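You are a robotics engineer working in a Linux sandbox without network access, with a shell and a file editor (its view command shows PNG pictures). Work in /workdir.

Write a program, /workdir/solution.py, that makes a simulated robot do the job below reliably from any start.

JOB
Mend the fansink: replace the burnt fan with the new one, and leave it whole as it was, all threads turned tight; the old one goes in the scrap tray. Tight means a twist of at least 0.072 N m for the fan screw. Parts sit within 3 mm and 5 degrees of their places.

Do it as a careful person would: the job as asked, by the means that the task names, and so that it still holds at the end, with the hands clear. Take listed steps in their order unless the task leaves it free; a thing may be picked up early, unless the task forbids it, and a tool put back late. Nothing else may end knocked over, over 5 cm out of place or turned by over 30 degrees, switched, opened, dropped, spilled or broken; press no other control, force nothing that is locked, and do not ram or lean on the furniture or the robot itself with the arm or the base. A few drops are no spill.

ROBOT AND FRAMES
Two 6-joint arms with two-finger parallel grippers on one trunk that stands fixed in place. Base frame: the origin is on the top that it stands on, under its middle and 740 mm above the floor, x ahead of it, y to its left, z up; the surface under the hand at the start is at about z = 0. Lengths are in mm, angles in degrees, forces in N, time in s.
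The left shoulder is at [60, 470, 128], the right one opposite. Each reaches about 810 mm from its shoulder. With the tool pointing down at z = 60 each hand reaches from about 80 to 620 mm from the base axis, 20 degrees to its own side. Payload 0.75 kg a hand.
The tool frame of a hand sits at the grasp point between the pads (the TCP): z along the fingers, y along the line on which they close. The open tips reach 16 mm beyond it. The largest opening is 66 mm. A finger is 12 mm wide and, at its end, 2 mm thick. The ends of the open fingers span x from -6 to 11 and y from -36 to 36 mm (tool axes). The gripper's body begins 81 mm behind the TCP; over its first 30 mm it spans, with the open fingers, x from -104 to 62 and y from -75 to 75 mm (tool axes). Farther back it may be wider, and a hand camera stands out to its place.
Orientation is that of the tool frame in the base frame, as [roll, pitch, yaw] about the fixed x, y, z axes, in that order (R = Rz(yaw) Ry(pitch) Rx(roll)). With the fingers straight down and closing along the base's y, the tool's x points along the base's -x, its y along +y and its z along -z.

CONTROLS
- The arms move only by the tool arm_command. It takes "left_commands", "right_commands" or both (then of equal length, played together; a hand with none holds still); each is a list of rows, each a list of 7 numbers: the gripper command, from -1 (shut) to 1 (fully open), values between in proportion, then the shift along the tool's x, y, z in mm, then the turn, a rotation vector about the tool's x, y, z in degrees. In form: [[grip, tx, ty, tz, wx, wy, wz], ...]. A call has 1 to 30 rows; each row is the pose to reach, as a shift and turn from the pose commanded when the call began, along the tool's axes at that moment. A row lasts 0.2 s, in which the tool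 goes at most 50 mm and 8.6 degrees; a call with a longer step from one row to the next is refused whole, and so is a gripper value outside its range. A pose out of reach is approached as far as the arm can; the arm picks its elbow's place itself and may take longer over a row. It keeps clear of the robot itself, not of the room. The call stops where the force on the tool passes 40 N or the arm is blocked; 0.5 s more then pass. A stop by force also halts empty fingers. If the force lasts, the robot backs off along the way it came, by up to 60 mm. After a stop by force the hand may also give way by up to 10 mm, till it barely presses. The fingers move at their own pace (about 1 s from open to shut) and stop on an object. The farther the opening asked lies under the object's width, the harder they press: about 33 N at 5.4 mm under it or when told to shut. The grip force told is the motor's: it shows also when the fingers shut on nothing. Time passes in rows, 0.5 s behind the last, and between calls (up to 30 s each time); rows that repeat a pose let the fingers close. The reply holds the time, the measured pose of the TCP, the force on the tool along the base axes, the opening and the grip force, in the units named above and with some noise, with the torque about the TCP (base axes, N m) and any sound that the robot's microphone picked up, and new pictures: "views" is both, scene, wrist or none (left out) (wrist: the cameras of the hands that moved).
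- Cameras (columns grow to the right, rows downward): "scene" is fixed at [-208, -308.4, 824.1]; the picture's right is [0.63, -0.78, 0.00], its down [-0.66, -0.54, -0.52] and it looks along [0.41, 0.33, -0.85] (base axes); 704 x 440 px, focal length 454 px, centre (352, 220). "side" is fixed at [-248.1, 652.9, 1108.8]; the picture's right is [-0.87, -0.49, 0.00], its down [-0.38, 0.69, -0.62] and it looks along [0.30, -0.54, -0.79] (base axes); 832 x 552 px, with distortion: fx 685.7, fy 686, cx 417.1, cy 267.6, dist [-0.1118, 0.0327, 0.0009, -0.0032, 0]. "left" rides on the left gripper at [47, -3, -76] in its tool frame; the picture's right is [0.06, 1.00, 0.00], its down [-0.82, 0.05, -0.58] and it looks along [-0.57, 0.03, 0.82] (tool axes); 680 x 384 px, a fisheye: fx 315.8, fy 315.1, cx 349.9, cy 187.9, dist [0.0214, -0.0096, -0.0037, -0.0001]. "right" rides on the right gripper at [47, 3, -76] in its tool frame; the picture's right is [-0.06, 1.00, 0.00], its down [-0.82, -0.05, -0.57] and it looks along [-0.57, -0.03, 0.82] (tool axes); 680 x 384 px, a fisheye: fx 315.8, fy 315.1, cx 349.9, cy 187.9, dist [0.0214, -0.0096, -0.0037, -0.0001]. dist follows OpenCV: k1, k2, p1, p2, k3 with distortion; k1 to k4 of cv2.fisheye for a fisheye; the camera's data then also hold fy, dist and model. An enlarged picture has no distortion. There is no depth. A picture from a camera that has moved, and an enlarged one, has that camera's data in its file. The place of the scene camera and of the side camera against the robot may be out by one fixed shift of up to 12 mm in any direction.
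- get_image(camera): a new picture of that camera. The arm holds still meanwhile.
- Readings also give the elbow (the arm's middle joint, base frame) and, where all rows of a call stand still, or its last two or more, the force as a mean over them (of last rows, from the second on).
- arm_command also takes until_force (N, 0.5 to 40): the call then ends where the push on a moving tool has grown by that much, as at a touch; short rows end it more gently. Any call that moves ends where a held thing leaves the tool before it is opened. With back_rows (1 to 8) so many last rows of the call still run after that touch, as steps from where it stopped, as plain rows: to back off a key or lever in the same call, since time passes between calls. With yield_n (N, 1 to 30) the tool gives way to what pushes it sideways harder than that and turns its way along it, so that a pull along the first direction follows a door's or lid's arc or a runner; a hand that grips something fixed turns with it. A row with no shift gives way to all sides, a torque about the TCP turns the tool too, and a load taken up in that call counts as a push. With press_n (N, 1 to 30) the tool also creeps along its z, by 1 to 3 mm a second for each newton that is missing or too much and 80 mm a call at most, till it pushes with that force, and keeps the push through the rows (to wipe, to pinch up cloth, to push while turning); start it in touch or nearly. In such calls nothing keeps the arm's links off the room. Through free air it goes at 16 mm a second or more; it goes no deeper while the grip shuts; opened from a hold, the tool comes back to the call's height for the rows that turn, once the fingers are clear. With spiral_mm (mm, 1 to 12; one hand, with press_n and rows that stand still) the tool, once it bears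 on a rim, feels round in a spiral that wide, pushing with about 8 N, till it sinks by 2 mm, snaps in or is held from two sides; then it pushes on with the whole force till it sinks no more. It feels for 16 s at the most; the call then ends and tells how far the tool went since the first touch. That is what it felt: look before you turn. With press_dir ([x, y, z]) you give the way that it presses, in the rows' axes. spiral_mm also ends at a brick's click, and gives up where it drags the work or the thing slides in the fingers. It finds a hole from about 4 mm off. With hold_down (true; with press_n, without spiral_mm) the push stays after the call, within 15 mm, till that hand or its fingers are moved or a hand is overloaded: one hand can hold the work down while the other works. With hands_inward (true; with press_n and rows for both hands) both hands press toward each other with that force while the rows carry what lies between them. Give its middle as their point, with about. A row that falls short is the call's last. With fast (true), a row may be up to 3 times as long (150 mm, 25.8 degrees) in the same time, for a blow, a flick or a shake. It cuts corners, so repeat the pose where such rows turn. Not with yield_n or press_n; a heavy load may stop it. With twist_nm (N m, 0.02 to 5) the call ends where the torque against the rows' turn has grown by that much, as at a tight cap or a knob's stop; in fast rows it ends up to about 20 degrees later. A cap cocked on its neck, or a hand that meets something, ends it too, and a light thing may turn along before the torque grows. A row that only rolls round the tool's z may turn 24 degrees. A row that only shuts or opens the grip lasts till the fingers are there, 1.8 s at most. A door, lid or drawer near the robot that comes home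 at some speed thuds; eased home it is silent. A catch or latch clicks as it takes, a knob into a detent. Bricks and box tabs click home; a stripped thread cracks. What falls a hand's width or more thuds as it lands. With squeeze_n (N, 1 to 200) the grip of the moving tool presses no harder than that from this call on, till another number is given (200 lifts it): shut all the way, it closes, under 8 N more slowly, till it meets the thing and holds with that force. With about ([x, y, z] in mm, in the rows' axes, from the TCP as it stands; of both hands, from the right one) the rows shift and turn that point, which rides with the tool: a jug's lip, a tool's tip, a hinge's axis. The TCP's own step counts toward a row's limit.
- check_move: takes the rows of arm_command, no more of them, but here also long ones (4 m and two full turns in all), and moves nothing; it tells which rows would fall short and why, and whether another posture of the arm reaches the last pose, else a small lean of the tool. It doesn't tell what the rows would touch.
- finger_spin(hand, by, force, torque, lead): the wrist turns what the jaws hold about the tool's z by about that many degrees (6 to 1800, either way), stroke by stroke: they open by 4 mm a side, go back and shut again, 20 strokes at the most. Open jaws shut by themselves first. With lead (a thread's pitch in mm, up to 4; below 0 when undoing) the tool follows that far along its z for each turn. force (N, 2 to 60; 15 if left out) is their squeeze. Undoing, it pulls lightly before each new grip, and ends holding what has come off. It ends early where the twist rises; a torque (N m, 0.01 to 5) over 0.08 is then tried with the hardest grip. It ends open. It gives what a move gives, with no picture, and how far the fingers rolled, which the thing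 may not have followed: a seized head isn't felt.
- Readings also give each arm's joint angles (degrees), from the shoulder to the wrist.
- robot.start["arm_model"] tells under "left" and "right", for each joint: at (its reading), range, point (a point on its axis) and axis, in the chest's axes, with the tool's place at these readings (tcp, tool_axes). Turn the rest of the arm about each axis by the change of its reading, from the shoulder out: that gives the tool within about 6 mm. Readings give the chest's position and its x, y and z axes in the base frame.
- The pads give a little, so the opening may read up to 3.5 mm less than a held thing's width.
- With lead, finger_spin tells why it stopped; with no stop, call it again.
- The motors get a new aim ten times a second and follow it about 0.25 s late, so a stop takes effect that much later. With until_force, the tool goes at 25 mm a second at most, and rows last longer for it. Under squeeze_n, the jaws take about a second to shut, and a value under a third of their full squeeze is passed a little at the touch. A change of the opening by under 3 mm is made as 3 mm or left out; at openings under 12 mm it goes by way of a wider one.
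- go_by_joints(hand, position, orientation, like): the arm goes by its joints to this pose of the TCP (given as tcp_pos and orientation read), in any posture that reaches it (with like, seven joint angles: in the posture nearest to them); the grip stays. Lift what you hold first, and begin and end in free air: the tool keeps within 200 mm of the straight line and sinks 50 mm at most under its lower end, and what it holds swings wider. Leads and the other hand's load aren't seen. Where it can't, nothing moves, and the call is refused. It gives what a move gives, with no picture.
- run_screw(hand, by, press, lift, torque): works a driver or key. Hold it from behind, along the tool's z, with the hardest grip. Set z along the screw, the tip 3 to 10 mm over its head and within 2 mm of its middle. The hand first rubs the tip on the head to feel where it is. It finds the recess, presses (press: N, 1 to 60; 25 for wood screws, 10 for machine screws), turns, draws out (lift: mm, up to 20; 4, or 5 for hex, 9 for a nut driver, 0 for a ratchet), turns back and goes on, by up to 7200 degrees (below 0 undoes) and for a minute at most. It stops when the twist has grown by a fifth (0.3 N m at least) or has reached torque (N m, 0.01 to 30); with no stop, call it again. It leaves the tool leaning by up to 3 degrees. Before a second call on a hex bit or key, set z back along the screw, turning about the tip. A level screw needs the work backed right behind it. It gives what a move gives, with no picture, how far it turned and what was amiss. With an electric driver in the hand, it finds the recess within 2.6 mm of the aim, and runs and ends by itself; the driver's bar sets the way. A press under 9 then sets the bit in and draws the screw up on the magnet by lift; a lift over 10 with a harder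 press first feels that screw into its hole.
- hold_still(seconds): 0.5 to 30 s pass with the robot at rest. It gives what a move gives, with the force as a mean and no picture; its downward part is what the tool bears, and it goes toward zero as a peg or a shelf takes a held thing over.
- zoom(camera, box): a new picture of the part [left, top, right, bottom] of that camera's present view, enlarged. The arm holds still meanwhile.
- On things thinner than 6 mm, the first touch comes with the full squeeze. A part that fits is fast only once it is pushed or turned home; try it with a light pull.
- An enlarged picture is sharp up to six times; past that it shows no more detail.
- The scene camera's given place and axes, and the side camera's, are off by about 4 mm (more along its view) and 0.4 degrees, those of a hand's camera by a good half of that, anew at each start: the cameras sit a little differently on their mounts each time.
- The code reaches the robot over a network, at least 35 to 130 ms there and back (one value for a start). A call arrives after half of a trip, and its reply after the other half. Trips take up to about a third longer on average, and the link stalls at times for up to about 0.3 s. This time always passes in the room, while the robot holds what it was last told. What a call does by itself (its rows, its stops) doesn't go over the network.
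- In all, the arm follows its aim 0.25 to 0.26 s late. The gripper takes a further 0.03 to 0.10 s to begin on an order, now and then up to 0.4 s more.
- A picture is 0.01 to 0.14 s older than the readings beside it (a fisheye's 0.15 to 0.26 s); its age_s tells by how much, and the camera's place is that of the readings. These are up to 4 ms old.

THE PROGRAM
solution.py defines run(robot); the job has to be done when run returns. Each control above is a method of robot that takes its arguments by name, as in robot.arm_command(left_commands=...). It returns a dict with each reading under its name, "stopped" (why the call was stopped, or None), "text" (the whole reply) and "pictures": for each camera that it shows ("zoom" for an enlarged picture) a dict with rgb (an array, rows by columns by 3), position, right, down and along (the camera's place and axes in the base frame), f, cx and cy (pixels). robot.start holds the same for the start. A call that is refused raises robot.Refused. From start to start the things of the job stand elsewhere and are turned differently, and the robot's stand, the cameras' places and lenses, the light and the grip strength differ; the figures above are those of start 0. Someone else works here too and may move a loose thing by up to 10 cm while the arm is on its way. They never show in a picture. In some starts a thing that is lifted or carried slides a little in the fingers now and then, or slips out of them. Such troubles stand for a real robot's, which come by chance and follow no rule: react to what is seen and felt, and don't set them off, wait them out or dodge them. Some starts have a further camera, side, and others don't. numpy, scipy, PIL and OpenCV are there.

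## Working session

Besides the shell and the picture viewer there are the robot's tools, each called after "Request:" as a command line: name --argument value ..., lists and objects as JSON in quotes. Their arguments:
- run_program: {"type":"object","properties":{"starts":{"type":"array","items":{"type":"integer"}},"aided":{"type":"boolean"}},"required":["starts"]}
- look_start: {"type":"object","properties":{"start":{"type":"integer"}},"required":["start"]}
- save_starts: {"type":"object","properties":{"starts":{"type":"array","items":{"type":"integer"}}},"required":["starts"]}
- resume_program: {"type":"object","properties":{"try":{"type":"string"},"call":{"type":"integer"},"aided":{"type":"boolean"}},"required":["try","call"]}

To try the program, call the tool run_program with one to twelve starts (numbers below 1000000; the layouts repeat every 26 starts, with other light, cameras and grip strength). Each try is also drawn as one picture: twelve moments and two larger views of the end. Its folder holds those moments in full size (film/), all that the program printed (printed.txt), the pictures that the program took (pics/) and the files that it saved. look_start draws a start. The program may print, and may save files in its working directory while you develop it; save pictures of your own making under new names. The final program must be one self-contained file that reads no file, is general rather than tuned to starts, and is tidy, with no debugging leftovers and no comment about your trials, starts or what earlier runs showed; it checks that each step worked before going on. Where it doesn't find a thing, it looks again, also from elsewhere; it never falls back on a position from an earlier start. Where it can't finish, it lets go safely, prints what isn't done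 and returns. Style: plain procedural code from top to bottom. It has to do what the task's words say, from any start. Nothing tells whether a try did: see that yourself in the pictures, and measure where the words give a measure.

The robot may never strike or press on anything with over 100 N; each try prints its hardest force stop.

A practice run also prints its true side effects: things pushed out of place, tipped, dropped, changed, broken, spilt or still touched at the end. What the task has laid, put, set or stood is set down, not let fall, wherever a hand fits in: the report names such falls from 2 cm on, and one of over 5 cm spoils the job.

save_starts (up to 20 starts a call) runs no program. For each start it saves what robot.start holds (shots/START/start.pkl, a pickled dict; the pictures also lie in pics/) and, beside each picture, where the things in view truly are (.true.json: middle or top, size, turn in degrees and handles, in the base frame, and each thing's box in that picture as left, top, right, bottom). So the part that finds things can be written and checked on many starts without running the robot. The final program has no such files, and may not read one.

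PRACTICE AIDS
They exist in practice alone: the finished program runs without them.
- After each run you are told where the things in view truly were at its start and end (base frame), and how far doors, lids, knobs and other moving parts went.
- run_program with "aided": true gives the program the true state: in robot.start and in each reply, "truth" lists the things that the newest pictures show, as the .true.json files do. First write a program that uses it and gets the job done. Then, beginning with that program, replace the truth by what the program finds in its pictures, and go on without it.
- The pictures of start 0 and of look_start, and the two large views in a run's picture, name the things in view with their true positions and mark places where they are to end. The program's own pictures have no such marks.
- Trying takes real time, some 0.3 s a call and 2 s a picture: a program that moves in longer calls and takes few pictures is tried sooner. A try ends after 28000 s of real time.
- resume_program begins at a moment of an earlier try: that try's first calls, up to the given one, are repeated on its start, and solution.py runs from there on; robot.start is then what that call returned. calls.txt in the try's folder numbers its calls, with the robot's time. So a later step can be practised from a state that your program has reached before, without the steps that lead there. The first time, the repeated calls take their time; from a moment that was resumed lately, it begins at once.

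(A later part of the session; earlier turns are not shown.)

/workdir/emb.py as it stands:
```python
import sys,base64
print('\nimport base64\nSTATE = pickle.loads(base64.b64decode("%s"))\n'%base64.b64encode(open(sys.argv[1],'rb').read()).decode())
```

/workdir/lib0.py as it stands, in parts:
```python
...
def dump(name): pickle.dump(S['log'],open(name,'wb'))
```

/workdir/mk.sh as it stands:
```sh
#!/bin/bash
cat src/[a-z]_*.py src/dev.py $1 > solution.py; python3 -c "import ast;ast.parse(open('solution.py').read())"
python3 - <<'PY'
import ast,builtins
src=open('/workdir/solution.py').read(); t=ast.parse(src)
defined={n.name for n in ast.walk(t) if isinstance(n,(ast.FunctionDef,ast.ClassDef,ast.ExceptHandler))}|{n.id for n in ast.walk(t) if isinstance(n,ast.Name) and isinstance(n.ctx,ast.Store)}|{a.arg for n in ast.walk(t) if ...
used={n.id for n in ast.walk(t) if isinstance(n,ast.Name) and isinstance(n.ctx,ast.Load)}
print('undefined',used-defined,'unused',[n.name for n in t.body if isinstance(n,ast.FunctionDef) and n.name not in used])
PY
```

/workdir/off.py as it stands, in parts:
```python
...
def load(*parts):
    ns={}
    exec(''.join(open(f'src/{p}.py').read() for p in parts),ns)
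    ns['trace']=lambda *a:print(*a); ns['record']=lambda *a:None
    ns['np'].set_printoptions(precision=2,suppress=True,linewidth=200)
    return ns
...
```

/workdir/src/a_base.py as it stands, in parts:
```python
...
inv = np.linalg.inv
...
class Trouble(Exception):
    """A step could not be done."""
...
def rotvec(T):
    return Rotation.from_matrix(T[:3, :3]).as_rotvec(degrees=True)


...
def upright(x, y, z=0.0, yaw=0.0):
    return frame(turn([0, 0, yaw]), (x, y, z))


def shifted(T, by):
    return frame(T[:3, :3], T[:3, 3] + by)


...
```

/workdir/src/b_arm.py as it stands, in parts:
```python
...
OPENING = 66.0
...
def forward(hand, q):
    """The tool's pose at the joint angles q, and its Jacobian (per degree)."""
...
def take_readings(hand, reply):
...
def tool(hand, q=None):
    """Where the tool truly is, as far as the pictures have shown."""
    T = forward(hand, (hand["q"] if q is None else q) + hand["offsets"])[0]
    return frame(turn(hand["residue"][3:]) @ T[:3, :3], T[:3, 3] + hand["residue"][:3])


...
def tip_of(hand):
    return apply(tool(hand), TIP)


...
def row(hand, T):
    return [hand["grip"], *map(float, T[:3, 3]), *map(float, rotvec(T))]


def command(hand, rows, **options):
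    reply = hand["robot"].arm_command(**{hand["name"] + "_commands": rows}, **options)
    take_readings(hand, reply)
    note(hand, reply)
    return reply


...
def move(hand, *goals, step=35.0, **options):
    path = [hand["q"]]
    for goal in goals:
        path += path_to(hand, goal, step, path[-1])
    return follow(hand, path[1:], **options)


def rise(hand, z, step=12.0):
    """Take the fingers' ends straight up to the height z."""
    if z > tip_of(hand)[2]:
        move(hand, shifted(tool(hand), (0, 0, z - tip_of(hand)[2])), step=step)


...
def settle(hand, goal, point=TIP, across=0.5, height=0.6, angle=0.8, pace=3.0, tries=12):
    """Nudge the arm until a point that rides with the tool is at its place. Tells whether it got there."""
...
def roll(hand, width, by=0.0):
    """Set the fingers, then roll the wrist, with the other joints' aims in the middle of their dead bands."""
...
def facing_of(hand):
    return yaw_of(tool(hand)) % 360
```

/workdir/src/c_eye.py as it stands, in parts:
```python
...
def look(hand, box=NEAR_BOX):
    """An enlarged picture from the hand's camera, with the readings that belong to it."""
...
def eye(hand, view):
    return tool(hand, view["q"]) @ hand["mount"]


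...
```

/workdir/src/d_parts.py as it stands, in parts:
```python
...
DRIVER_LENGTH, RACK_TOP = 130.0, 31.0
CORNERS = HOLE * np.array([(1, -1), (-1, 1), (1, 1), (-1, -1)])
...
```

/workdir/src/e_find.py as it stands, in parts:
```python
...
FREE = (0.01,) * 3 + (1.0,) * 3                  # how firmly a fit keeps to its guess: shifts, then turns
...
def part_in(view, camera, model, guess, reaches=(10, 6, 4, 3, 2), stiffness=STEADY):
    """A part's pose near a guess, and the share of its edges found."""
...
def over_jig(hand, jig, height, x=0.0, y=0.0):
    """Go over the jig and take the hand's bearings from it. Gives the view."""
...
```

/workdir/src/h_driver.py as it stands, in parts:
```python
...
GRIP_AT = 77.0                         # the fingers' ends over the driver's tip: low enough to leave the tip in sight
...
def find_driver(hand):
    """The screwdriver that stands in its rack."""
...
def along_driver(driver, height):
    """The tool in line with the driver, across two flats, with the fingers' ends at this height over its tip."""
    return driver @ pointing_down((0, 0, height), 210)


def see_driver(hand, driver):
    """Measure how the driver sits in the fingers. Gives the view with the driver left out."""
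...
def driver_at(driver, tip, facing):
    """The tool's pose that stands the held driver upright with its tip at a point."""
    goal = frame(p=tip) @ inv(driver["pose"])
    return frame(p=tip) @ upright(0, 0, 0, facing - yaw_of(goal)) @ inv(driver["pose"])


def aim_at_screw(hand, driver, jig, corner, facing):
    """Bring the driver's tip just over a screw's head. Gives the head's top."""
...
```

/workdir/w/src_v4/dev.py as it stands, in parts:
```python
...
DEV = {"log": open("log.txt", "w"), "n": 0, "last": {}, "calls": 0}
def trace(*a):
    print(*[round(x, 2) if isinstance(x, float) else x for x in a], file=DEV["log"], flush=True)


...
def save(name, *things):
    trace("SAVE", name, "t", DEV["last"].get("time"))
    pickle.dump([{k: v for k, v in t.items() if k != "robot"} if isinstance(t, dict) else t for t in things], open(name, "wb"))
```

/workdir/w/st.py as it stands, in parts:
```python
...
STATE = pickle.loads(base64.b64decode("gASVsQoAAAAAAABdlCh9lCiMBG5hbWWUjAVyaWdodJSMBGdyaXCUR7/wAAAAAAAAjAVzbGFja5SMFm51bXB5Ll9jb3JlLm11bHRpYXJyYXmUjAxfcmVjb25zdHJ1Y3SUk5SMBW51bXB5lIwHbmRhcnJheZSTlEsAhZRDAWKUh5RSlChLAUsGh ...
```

```bash
cd /workdir && grep -E "^(held|aim|locate)" runs/047*/log.txt | cut -c1-150
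```

```text
held driver 0.72 [-0.01  2.08 97.41] [-0.   -0.03 -1.  ] -149.89
locate 1.0 [-1.02  0.01 -0.19 -0.06 -0.01  0.02] tip in jig [ 22.2  -22.54 166.81]
aim 0.81 [ 1.99 -3.93 -7.43]
held driver 0.7 [-0.04  2.16 97.42] [-0.   -0.03 -1.  ] -149.93
locate 1.0 [ 0.23 -0.13  0.19  0.    0.    0.  ] tip in jig [ 23.45 -24.16 159.32]
aim 0.77 [ 0.19 -0.44  0.1 ]
held driver 0.76 [ 7.03 -1.21 97.32] [-0.08  0.01 -1.  ] -149.78
held driver 0.69 [ 7.38 -1.3  97.3 ] [-0.09  0.01 -1.  ] -149.77
locate 1.0 [ 0.5  -0.41 -0.37 -0.04  0.33  0.02] tip in jig [-26.21  26.31 173.1 ]
aim 0.71 [  1.9   -1.08 -13.5 ]
held driver 0.68 [ 7.45 -1.25 97.47] [-0.09  0.01 -1.  ] -149.73
locate 1.0 [-0.2  -0.08  0.27 -0.    0.    0.06] tip in jig [-24.39  25.64 160.11]
aim 0.78 [-0.53 -0.11 -0.36]
held driver 0.74 [14.36 -1.61 96.21] [-0.17  0.02 -0.99] -150.03
```

```bash
cd /workdir && cat >> src/h_driver.py <<'E'


def take_driver(hand):
    """Draw the screwdriver out of its rack. Gives its pose in the tool frame and the way back."""
    roll(hand, OPENING)
    standing = find_driver(hand)
    for height in (DRIVER_LENGTH + 10, GRIP_AT + 8):
        move(hand, along_driver(standing, height), step=10)
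        view = look(hand)
        standing, share = part_in(view, eye(hand, view), driver_edges, standing, (14, 9, 6, 4, 3, 2), FREE)
        trace("standing", share, standing[:3, 3], rotvec(standing))
        if share < 0.6:
            raise Trouble("the screwdriver is not where it was")
    settle(hand, along_driver(standing, GRIP_AT), across=0.5, height=1.0, angle=0.5)
    roll(hand, 0)
    driver = {"pose": inv(tool(hand)) @ standing}
    see_driver(hand, driver)
    driver.update(standing=tool(hand) @ driver["pose"], taken=(hand["q"], tool(hand)))
    settle(hand, shifted(tool(hand), (0, 0, RACK_TOP + 2)), driver["pose"][:3, 3], 1.0, 2.5, 1.0, pace=4.0, tries=5)
    rise(hand, GRIP_AT + 115)
    see_driver(hand, driver)
    return driver


def pressed(hand, depth):
    """The shift of the arm's aim with which shoulder and elbow bear straight down on what the tool rests on."""
    aim = hand["q"] + hand["slack"]
    T, J = forward(hand, aim)
    lever = J[2] * [0, 1, 1, 0, 0, 0]
    return inv(T) @ forward(hand, aim - depth * lever / (lever @ lever))[0]
E
python3 - <<'E'
import pickle
l,r,jig,c=pickle.load(open('/workdir/runs/037_start61/s4.pkl','rb'))
pickle.dump((r,jig),open('/workdir/w/hand.pkl','wb'))
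E
python3 emb.py w/hand.pkl > w/st.py; cat > x16.py <<'E'

def screw_yaws(hand):
    DEV["last"] = hand["robot"].get_image(camera=hand["name"])
    return [(t["centre"][0], t["yaw"]) for t in DEV["last"].get("truth", []) if t["name"] == "fan screw"]


def run(robot):
    hand, jig = STATE
    hand["robot"] = robot
    take_readings(hand, robot.start)
    hand["slack"], hand["grip"] = np.zeros(6), 1.0
    over_jig(hand, jig, 106)
    print(screw_yaws(hand))
    driver = take_driver(hand)
    save("s6.pkl", hand, jig, driver)
    for corner, facing, limits in ((CORNERS[0], 225, (0.1,)), (CORNERS[1], 265, (0.06, 0.08, 0.1, 0.12, 0.15, 0.2))):
        top = aim_at_screw(hand, driver, jig, corner, facing)
        def tell(label, r):
            print(label, str(r["stopped"])[:36], "facing", round(facing_of(hand), 1), "tip", (tool(hand) @ driver["pose"])[:3, 3] - top, hand["force"], r["right_wrist_torque"][2])
        print(settle(hand, driver_at(driver, top - [0, 0, 0.5], facing), driver["pose"][:3, 3], across=0.5, height=0.7, pace=2.0, tries=4))
        tell("down", command(hand, [row(hand, np.eye(4))] * 3))
        for limit in limits:
            P = pressed(hand, 8)
            tell("press", command(hand, [row(hand, P)] * 4))
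            r = command(hand, [row(hand, upright(0, 0, 0, 3.5 * j)) for j in range(1, 31)], twist_nm=limit)
            hand["slack"] = np.zeros(6)
            tell("turn %.2f" % limit, r)
            see_driver(hand, driver)
            print("   ", screw_yaws(hand), driver["pose"][:3, 3])
            if not r["stopped"]:
                break
        rise(hand, tip_of(hand)[2] + 18, step=4)
E
./mk.sh "w/st.py x16.py"; tail -1 runs/037_start61/calls.txt
```

```text
undefined {'base64'} unused ['run', 'run']
569 673.8 s arm_command
```

Request:
resume_program --try "037_start61" --call 569 --aided true

```text
start 61: the program ran to its end; ended at 790 s after 125 calls; force stops 0; side effects: fc driver is still touched; picture: runs/048_start61/film.png
truly, at the start (base frame, mm): server heat sink middle [110.0, 0.0, 39.0], turned -90.0 degrees; new fan middle [127.0, -178.0, 13.0], turned -139.0 degrees; finger guard middle [110.0, 0.0, 66.0], turned -90.0 degrees; fan screw middle [85.0, 24.0, 54.0], turned -90.0 degrees; fan screw middle [134.0, -25.0, 54.0], turned -90.0 degrees; burnt fan middle [110.0, 0.0, 51.0], turned -90.0 degrees; scrap tray top [8.0, 173.0, 4.0], turned -80.0 degrees; fansink leaflet middle [306.0, 337.0, 133.0], turned -80.0 degrees; cold plate leaflet middle [336.0, -210.0, 133.0], turned 90.0 degrees; dust cap middle [535.0, 171.0, 10.0], turned 90.0 degrees; dust cap middle [535.0, 229.0, 10.0], turned 90.0 degrees; manifold block middle [580.0, -305.0, 8.0], turned 90.0 degrees; hex driver middle [601.0, 341.0, 69.0], turned 90.0 degrees; hose fitting middle [615.0, 176.0, 23.0], turned 90.0 degrees; hose fitting middle [615.0, 224.0, 23.0], turned 90.0 degrees; scrap tray middle [8.0, 173.0, 18.0], turned -80.0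 degrees
truly, at the end (base frame, mm): server heat sink middle [110.0, 0.0, 39.0], turned -90.0 degrees; new fan middle [110.0, 0.0, 50.0], turned -90.0 degrees; finger guard middle [110.0, 0.0, 66.0], turned -90.0 degrees; fan screw middle [85.0, 24.0, 54.0], turned 113.0 degrees; fan screw middle [134.0, -25.0, 54.0], turned 128.0 degrees; burnt fan middle [14.0, 178.0, 17.0], turned -89.0 degrees; scrap tray top [8.0, 173.0, 4.0], turned -80.0 degrees; short cross screwdriver middle [85.0, 23.0, 149.0], turned -71.0 degrees; scrap tray middle [8.0, 173.0, 18.0], turned -80.0 degrees; fansink leaflet middle [306.0, 337.0, 133.0], turned -80.0 degrees; cold plate leaflet middle [336.0, -210.0, 133.0], turned 90.0 degrees
[(86.0, 131.0), (134.0, 131.0)]
True
down None facing 225.2 tip [-0.11 -0.58 -0.26] [-0.34 -2.22 -2.53] 0.0
press None facing 225.2 tip [ 0.1  -0.45 -2.06] [0.77 2.62 4.15] 0.03
turn 0.10 stopped in row 22 (right hand): the  facing 155.6 tip [ 0.06 -0.08 -3.76] [0.7 0.8 0.5] 0.0
    [(86.0, 131.0), (134.0, 128.0)] [ 0.39  1.03 92.84]
False
down None facing 265.1 tip [0.22 1.91 1.26] [0.75 9.22 3.9 ] 0.02
press None facing 265.0 tip [ 0.22  0.3  -2.97] [0.36 9.77 6.42] -0.01
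turn 0.06 stopped in row 6 (right hand): the t facing 247.4 tip [-0.26 -0.81 -4.08] [ 0.  -5.1 -2.2] 0.01
    [(85.0, 130.0), (134.0, 128.0)] [ 0.38  0.81 92.86]
press None facing 247.4 tip [-0.28 -0.75 -4.09] [0.28 6.91 9.01] 0.03
turn 0.08 stopped in row 3 (right hand): the t facing 245.5 tip [-0.28 -0.68 -4.09] [-0.4 -5.6 -3.3] 0.01
    [(85.0, 127.0), (134.0, 128.0)] [ 0.37  0.79 92.87]
press None facing 245.5 tip [-0.12 -0.74 -4.11] [-0.21 -5.1   5.05] -0.02
turn 0.10 stopped in row 3 (right hand): the t facing 242.0 tip [-0.18 -0.74 -4.1 ] [-0.1 -4.3 -2.6] 0.0
    [(85.0, 124.0), (134.0, 128.0)] [ 0.4   0.75 92.84]
press None facing 242.0 tip [-0.26 -0.89 -4.07] [0.75 4.7  9.19] -0.02
turn 0.12 stopped in row 4 (right hand): the t facing 238.0 tip [-0.11 -0.86 -4.08] [-1.1 -6.4 -4. ] -0.01
    [(85.0, 120.0), (134.0, 128.0)] [ 0.37  0.73 92.83]
press None facing 238.0 tip [ 0.01 -0.61 -4.07] [ 0.47 11.21 13.61] -0.01
turn 0.15 stopped in row 4 (right hand): the t facing 234.6 tip [-0.12 -0.73 -4.07] [-0.1 -5.6 -2.9] 0.0
    [(85.0, 116.0), (134.0, 128.0)] [ 0.39  0.68 92.83]
press None facing 234.6 tip [ 0.   -0.88 -4.07] [ 0.63 10.64 12.12] -0.03
turn 0.20 stopped in row 4 (right hand): the t facing 230.7 tip [-0.05 -0.8  -4.07] [-0.2 -5.1 -2.8] 0.01
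    [(85.0, 112.0), (134.0, 128.0)] [ 0.41  0.68 92.82]
```

```bash
cd /workdir && grep -E "^(held|aim|driver|standing)" runs/048*/log.txt | cut -c1-150
```

```text
driver 0.93 (np.float64(6.5658996386804915), np.float64(-238.80654739250912)) (array([   2.17, -239.  ,    2.29]), array([ 1.08, -0.05,  0.74]))
standing 0.96 [   2.24 -238.96    2.73] [ 1.07 -0.01  1.13]
standing 0.79 [   2.63 -239.22    3.37] [1.07 0.01 1.36]
held driver 0.74 [ 0.39  1.35 92.83] [-0.   -0.02 -1.  ] -149.94
held driver 0.77 [ 0.33  1.37 92.85] [ 0.   -0.02 -1.  ] -149.93
held driver 0.68 [ 0.4   1.29 92.87] [-0.   -0.02 -1.  ] -149.93
aim 0.73 [-0.75 -0.85 -7.97]
held driver 0.7 [ 0.41  1.29 92.83] [-0.   -0.02 -1.  ] -149.97
aim 0.75 [ 0.13 -0.27 -0.15]
held driver 0.74 [ 0.39  1.03 92.84] [-0.   -0.01 -1.  ] -149.92
held driver 0.7 [ 0.44  0.95 92.85] [-0.   -0.01 -1.  ] -149.95
aim 0.73 [  0.07   1.69 -12.14]
held driver 0.68 [ 0.45  0.87 92.87] [-0.   -0.01 -1.  ] -149.93
aim 0.75 [0.51 0.95 0.36]
held driver 0.71 [ 0.43  0.88 92.86] [-0.   -0.01 -1.  ] -149.98
aim 0.77 [ 0.16 -0.82 -0.81]
held driver 0.7 [ 0.44  0.86 92.84] [-0.   -0.01 -1.  ] -150.03
aim 0.75 [-0.27 -0.46  0.26]
held driver 0.68 [ 0.38  0.81 92.86] [ 0.   -0.01 -1.  ] -150.05
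held driver 0.67 [ 0.37  0.79 92.87] [ 0.   -0.01 -1.  ] -149.93
held driver 0.74 [ 0.4   0.75 92.84] [ 0.   -0.01 -1.  ] -149.89
held driver 0.65 [ 0.37  0.73 92.83] [ 0.   -0.01 -1.  ] -149.85
held driver 0.68 [ 0.39  0.68 92.83] [ 0.   -0.01 -1.  ] -149.94
held driver 0.68 [ 0.41  0.68 92.82] [ 0.   -0.01 -1.  ] -149.94
```

```bash
cd /workdir && awk '/^aim 0.73 \[  0.07/{p=1} p' runs/048_start61/log.txt | grep -E "settle|^aim" | cut -c1-150 | head -40; sed -i 's/(0.06, 0.08, 0.1, 0.12, 0.15, 0.2)/(0.12, 0.1, 0.2, 0.25, 0.3, 0.35, 0.4, 0.5, 0.6)/; s/(CORNERS\[0\], 225, (0.1,))/(CORNERS[0], 225, (0.12, 0.1))/; s/print(label, str(r\["stopped"\])\[:36\],/print(label, str(r["stopped"])[:20], [l for l in r["text"].split("\\n") if "sound" in l or "crack" in l],/' x16.py; ./mk.sh "w/st.py x16.py"
```

```text
aim 0.73 [  0.07   1.69 -12.14]
  settle right -4 [  0.07   1.69 -12.14] [ 0.43  0.39 -0.22] [ 0.09  0.74 -0.33  0.04  0.08 -0.07]
  settle right -3 [ -0.04  -0.67 -11.85] [ 0.03  0.42 -0.31] [-0.2   0.61 -0.29  0.13 -0.16  0.2 ]
  settle right -2 [ 0.02 -0.26 -6.96] [ 0.61  0.07 -0.01] [-0.16  0.5   0.34  0.12 -0.06  0.1 ]
  settle right -1 [-0.37 -0.47 -5.96] [ 0.61  0.07 -0.01] [-0.11 -0.04  0.07  0.16 -0.38  0.03]
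  settle right 0 [-0.47 -0.38 -4.66] [ 0.61  0.07 -0.  ] [-0.01 -0.3   0.39  0.17 -0.33  0.06]
  settle right 1 [-0.47 -0.85 -2.66] [0.51 0.08 0.11] [ 0.01 -0.19  0.31  0.17 -0.2  -0.02]
  settle right 2 [ 1.93 -1.55 -2.  ] [ 0.37 -0.41 -0.18] [ 0.05 -0.61  0.4  -0.1  -0.29  0.01]
  settle right 3 [-0.19 -0.25  1.64] [ 0.7  -0.04  0.12] [-0.04 -0.84  0.22 -0.11 -0.18  0.02]
  settle right 4 [-0.18  0.11  2.14] [ 0.8  -0.04  0.12] [ 0.05 -0.62  0.33 -0.05 -0.28 -0.06]
  settle right 5 [0.57 0.85 4.34] [ 0.89 -0.15 -0.07] [ 0.1  -0.6   0.06 -0.14 -0.12 -0.04]
  settle right 6 [ 0.43 -0.09  1.83] [ 0.49 -0.12 -0.07] [-0.01 -0.78  0.4  -0.16 -0.34  0.05]
  settle right 7 [0.42 0.06 0.33] [ 0.39 -0.11 -0.07] [-0.01 -0.79  0.4  -0.17 -0.37  0.12]
aim 0.75 [0.51 0.95 0.36]
  settle right 0 [0.51 0.95 0.36] [ 0.41 -0.06 -0.06] [-0.01 -0.79  0.4  -0.17 -0.37  0.12]
  settle right 1 [-1.19  0.9   0.08] [ 0.33  0.25 -0.07] [-0.11 -0.59  0.09  0.02 -0.34  0.13]
  settle right 2 [-0.43  1.19  1.37] [ 0.32  0.15 -0.06] [-0.01 -0.29 -0.06  0.24 -0.17  0.13]
  settle right 3 [ 0.56 -0.82 -0.06] [-0.19 -0.01 -0.15] [-0.11 -0.64 -0.35  0.12 -0.11  0.17]
  settle right 4 [-0.36  0.66 -0.26] [-0.19 -0.02  0.16] [-0.1  -0.32 -0.11 -0.03  0.17  0.04]
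  settle right 5 [-0.24  2.4   0.86] [ 0.21 -0.04  0.05] [ 0.08  0.09 -0.03 -0.03 -0.23 -0.03]
  settle right 6 [ 0.05 -0.23 -0.86] [-0.19 -0.02 -0.05] [ 0.12  0.66 -0.1  -0.06 -0.29  0.04]
aim 0.77 [ 0.16 -0.82 -0.81]
  settle right 0 [ 0.16 -0.82 -0.81] [-0.31 -0.01 -0.  ] [ 0.12  0.66 -0.1  -0.06 -0.29  0.04]
  settle right 1 [-0.06  1.92  0.53] [ 0.4   0.04 -0.02] [-0.02  0.56  0.25 -0.02 -0.09  0.01]
  settle right 2 [0.03 0.08 0.51] [-0.    0.07 -0.01] [-0.04 -0.2  -0.21  0.07 -0.17  0.02]
aim 0.75 [-0.27 -0.46  0.26]
  settle right -2 [-0.27 -0.46 -4.24] [-0.09  0.1  -0.08] [-0.04 -0.2  -0.21  0.07 -0.17  0.02]
  settle right -1 [ 0.34 -2.07 -3.67] [-0.41 -0.08 -0.17] [-0.05  0.41  0.35  0.09 -0.09  0.21]
  settle right 0 [ 0.56 -0.33 -2.05] [-0.01 -0.11 -0.17] [-0.09  0.19  0.34 -0.12  0.08  0.14]
  settle right 1 [-0.55 -0.21 -1.14] [0.01 0.08 0.23] [-0.06  0.74  0.21 -0.08 -0.08 -0.04]
  settle right 2 [0.43 0.82 1.27] [ 0.4  -0.04 -0.28] [ 0.03  0.55  0.27  0.02 -0.38  0.07]
  settle right 3 [-0.21 -0.12 -2.35] [ 0.19 -0.13  0.02] [ 0.   -0.32  0.09 -0.12 -0.23  0.13]
  settle right 4 [-0.32 -1.91 -1.96] [-0.11 -0.1   0.02] [ 0.18  0.02  0.19 -0.15 -0.23  0.09]
undefined {'base64'} unused ['run', 'run']
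```

Request:
resume_program --try "037_start61" --call 569 --aided true

```text
start 61: the program crashed; ended at 804 s after 128 calls; force stops 0; side effects: none; picture: runs/049_start61/film.png
truly, at the start (base frame, mm): server heat sink middle [110.0, 0.0, 39.0], turned -90.0 degrees; new fan middle [127.0, -178.0, 13.0], turned -139.0 degrees; finger guard middle [110.0, 0.0, 66.0], turned -90.0 degrees; fan screw middle [85.0, 24.0, 54.0], turned -90.0 degrees; fan screw middle [134.0, -25.0, 54.0], turned -90.0 degrees; burnt fan middle [110.0, 0.0, 51.0], turned -90.0 degrees; scrap tray top [8.0, 173.0, 4.0], turned -80.0 degrees; fansink leaflet middle [306.0, 337.0, 133.0], turned -80.0 degrees; cold plate leaflet middle [336.0, -210.0, 133.0], turned 90.0 degrees; dust cap middle [535.0, 171.0, 10.0], turned 90.0 degrees; dust cap middle [535.0, 229.0, 10.0], turned 90.0 degrees; manifold block middle [580.0, -305.0, 8.0], turned 90.0 degrees; hex driver middle [601.0, 341.0, 69.0], turned 90.0 degrees; hose fitting middle [615.0, 176.0, 23.0], turned 90.0 degrees; hose fitting middle [615.0, 224.0, 23.0], turned 90.0 degrees; scrap tray middle [8.0, 173.0, 18.0], turned -80.0 degrees
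truly, at the end (base frame, mm): server heat sink middle [110.0, 0.0, 39.0], turned -91.0 degrees; new fan middle [110.0, 0.0, 50.0], turned -91.0 degrees; finger guard middle [110.0, 0.0, 66.0], turned -91.0 degrees; fan screw middle [86.0, 25.0, 54.0], turned 54.0 degrees; fan screw middle [134.0, -25.0, 54.0], turned 126.0 degrees; burnt fan middle [14.0, 178.0, 17.0], turned -89.0 degrees; scrap tray top [8.0, 173.0, 4.0], turned -80.0 degrees; short cross screwdriver middle [86.0, 5.0, 133.0], turned -125.0 degrees; scrap tray middle [8.0, 173.0, 18.0], turned -80.0 degrees; fansink leaflet middle [306.0, 337.0, 133.0], turned -80.0 degrees; cold plate leaflet middle [336.0, -210.0, 133.0], turned 90.0 degrees
4.1 ] -0.05
press None [] facing 264.8 tip [-0.1  -0.08 -2.96] [-0.56 -6.91  4.76] -0.01
turn 0.12 stopped in row 8 (ri [] facing 244.9 tip [-0.24 -0.13 -3.97] [-0.4 -5.2 -2.3] -0.01
    [(86.0, 127.0), (134.0, 126.0)] [-1.36  0.05 93.6 ]
press None [] facing 244.9 tip [ 0.04  0.42 -4.05] [ 0.35  8.67 11.15] 0.02
turn 0.10 stopped in row 3 (ri [] facing 241.9 tip [-0.04  0.44 -3.95] [ 0.2 -4.3 -3.7] -0.03
    [(86.0, 124.0), (134.0, 126.0)] [-1.43  0.1  93.46]
press None [] facing 241.9 tip [-0.05  0.53 -3.91] [ 0.18  3.26 10.02] 0.04
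turn 0.20 stopped in row 4 (ri [] facing 235.7 tip [ 0.1   0.33 -3.82] [-0.4 -4.8 -3. ] -0.01
    [(86.0, 118.0), (134.0, 126.0)] [-1.43  0.09 93.53]
press None [] facing 235.7 tip [ 0.11  0.42 -4.  ] [-0.02  0.21  6.91] 0.01
turn 0.25 stopped in row 4 (ri [] facing 227.4 tip [ 0.03  0.41 -3.89] [-0.8 -6.2 -4.3] -0.01
    [(86.0, 111.0), (134.0, 126.0)] [-1.43  0.01 93.55]
press None [] facing 227.5 tip [ 0.19  0.48 -4.  ] [ 0.56 10.43 12.5 ] -0.01
turn 0.30 stopped in row 4 (ri [] facing 219.1 tip [ 0.28  0.04 -4.11] [-0.4 -5.9 -3.5] 0.0
    [(86.0, 103.0), (134.0, 126.0)] [-1.48  0.04 93.56]
press None [] facing 219.1 tip [ 0.29  0.11 -4.22] [0.24 5.25 7.49] 0.0
turn 0.35 stopped in row 4 (ri [] facing 212.1 tip [ 0.01 -0.03 -4.22] [ 0.  -5.8 -3.8] 0.04
    [(86.0, 96.0), (134.0, 126.0)] [-1.62  0.   93.57]
press None [] facing 212.1 tip [ 0.15  0.01 -4.23] [ 0.11  9.23 11.29] 0.01
turn 0.40 stopped in row 4 (ri [] facing 204.6 tip [-0.18 -0.   -4.13] [ 0.5 -5.9 -3.4] -0.02
    [(86.0, 89.0), (134.0, 126.0)] [-1.95 -0.17 93.45]
press None [] facing 204.6 tip [ 0.12 -0.06 -4.01] [0.05 5.5  9.89] 0.0
turn 0.50 stopped in row 6 (ri [] facing 192.5 tip [-0.53 -0.52 -4.11] [-0.3  0.3 -0.2] 0.02
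    [(86.0, 78.0), (134.0, 126.0)] [-2.86 -0.1  93.33]
press None [] facing 192.5 tip [ 0.31 -0.3  -3.98] [ 0.44 11.88 13.33] 0.03
turn 0.60 stopped in row 27 (r [] facing 101.0 tip [-1.26 -4.87 -7.16] [ 0.2 -4.8 -2. ] 0.01
Traceback (most recent call last):
  File "solution.py", line 1623, in run
    see_driver(hand, driver)
    ~~~~~~~~~~^^^^^^^^^^^^^^
  File "solution.py", line 1305, in see_driver
    raise Trouble("the screwdriver slipped out of the fingers")
<run_path>.Trouble: the screwdriver slipped out of the fingers
```

```bash
cd /workdir && grep NOTE runs/049*/log.txt | grep -v "joints allow" | sed 's/.*w [0-9.]* //' | cut -c1-120 | sort | uniq -c; grep -ciE "crack|sound|heard" runs/049*/log.txt; grep -E "^(held|aim)" runs/049*/log.txt | cut -c1-100 | head -14; head -12 runs/049*/printed.txt | cut -c1-150; cat t67.py; python3 t67.py "runs/037_start*"
```

```text
0
held driver 0.73 [-0.86  0.46 93.66] [ 0.   -0.01 -1.  ] -150.0
held driver 0.72 [-0.88  0.46 93.65] [ 0.   -0.01 -1.  ] -149.98
held driver 0.66 [-0.77  0.4  93.69] [ 0.   -0.01 -1.  ] -150.05
aim 0.72 [-0.79 -0.38 -8.71]
held driver 0.7 [-0.81  0.4  93.68] [ 0.   -0.01 -1.  ] -150.03
aim 0.75 [ 0.2   0.56 -0.06]
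held driver 0.75 [-0.74  0.08 93.62] [ 0. -0. -1.] -149.99
held driver 0.72 [-0.75  0.09 93.6 ] [ 0. -0. -1.] -150.01
held driver 0.7 [-0.73  0.08 93.62] [ 0. -0. -1.] -150.08
aim 0.65 [ 1.65  0.56 -9.83]
held driver 0.72 [-0.74  0.07 93.62] [ 0. -0. -1.] -150.14
aim 0.71 [ 0.03  0.33 -1.02]
held driver 0.68 [-1.36  0.05 93.6 ] [ 0.01 -0.   -1.  ] -150.12
held driver 0.7 [-1.43  0.1  93.46] [ 0.01 -0.   -1.  ] -150.15
[(86.0, 131.0), (134.0, 131.0)]
True
down None [] facing 224.8 tip [ 0.49 -0.2  -0.96] [-1.19 -5.64 -0.17] -0.05
press None [] facing 224.9 tip [ 0.07  0.08 -3.06] [-1.05 -2.11  7.47] -0.02
turn 0.12 stopped in row 21 (r [] facing 156.8 tip [-0.03 -0.13 -3.95] [0.4 0.8 0.2] -0.01
    [(86.0, 131.0), (134.0, 130.0)] [-0.74  0.08 93.62]
press None [] facing 156.9 tip [-0.21 -0.39 -3.88] [-0.62 -3.51  3.99] -0.05
turn 0.10 stopped in row 3 (ri [] facing 154.6 tip [-0.33 -0.4  -3.88] [-0.1  2.3 -0.5] 0.0
    [(86.0, 131.0), (134.0, 126.0)] [-0.75  0.09 93.6 ]
True
down None [] facing 264.9 tip [-0.6   0.52  0.36] [0.01 3.39 4.1 ] -0.05
press None [] facing 264.8 tip [-0.1  -0.08 -2.96] [-0.56 -6.91  4.76] -0.01
import glob,re,sys,numpy as np
for f in sorted(glob.glob(sys.argv[1]+'/log.txt')):
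    ph=0; out=[]; first=True
    for l in open(f):
        if l.startswith('SAVE'): ph+=1
        if l.startswith('take'): first=True
        if l.startswith('load'):
            sh=float(l.split()[1]); g=np.array(re.search(r'\[(.*?)\]',l).group(1).split(),float)
            if (not first and (np.linalg.norm(g[:3])>1.0 or np.linalg.norm(g[3:])>1.5)) or sh<0.45: out.append((['','stack','fan','guard',''][ph],sh,g.round(1).tolist()))
            first=False
    if out: print(f[5:-8],out)
037_start52 [('fan', 0.84, [-0.0, 0.1, 4.7, -0.2, 0.1, -0.1])]
```

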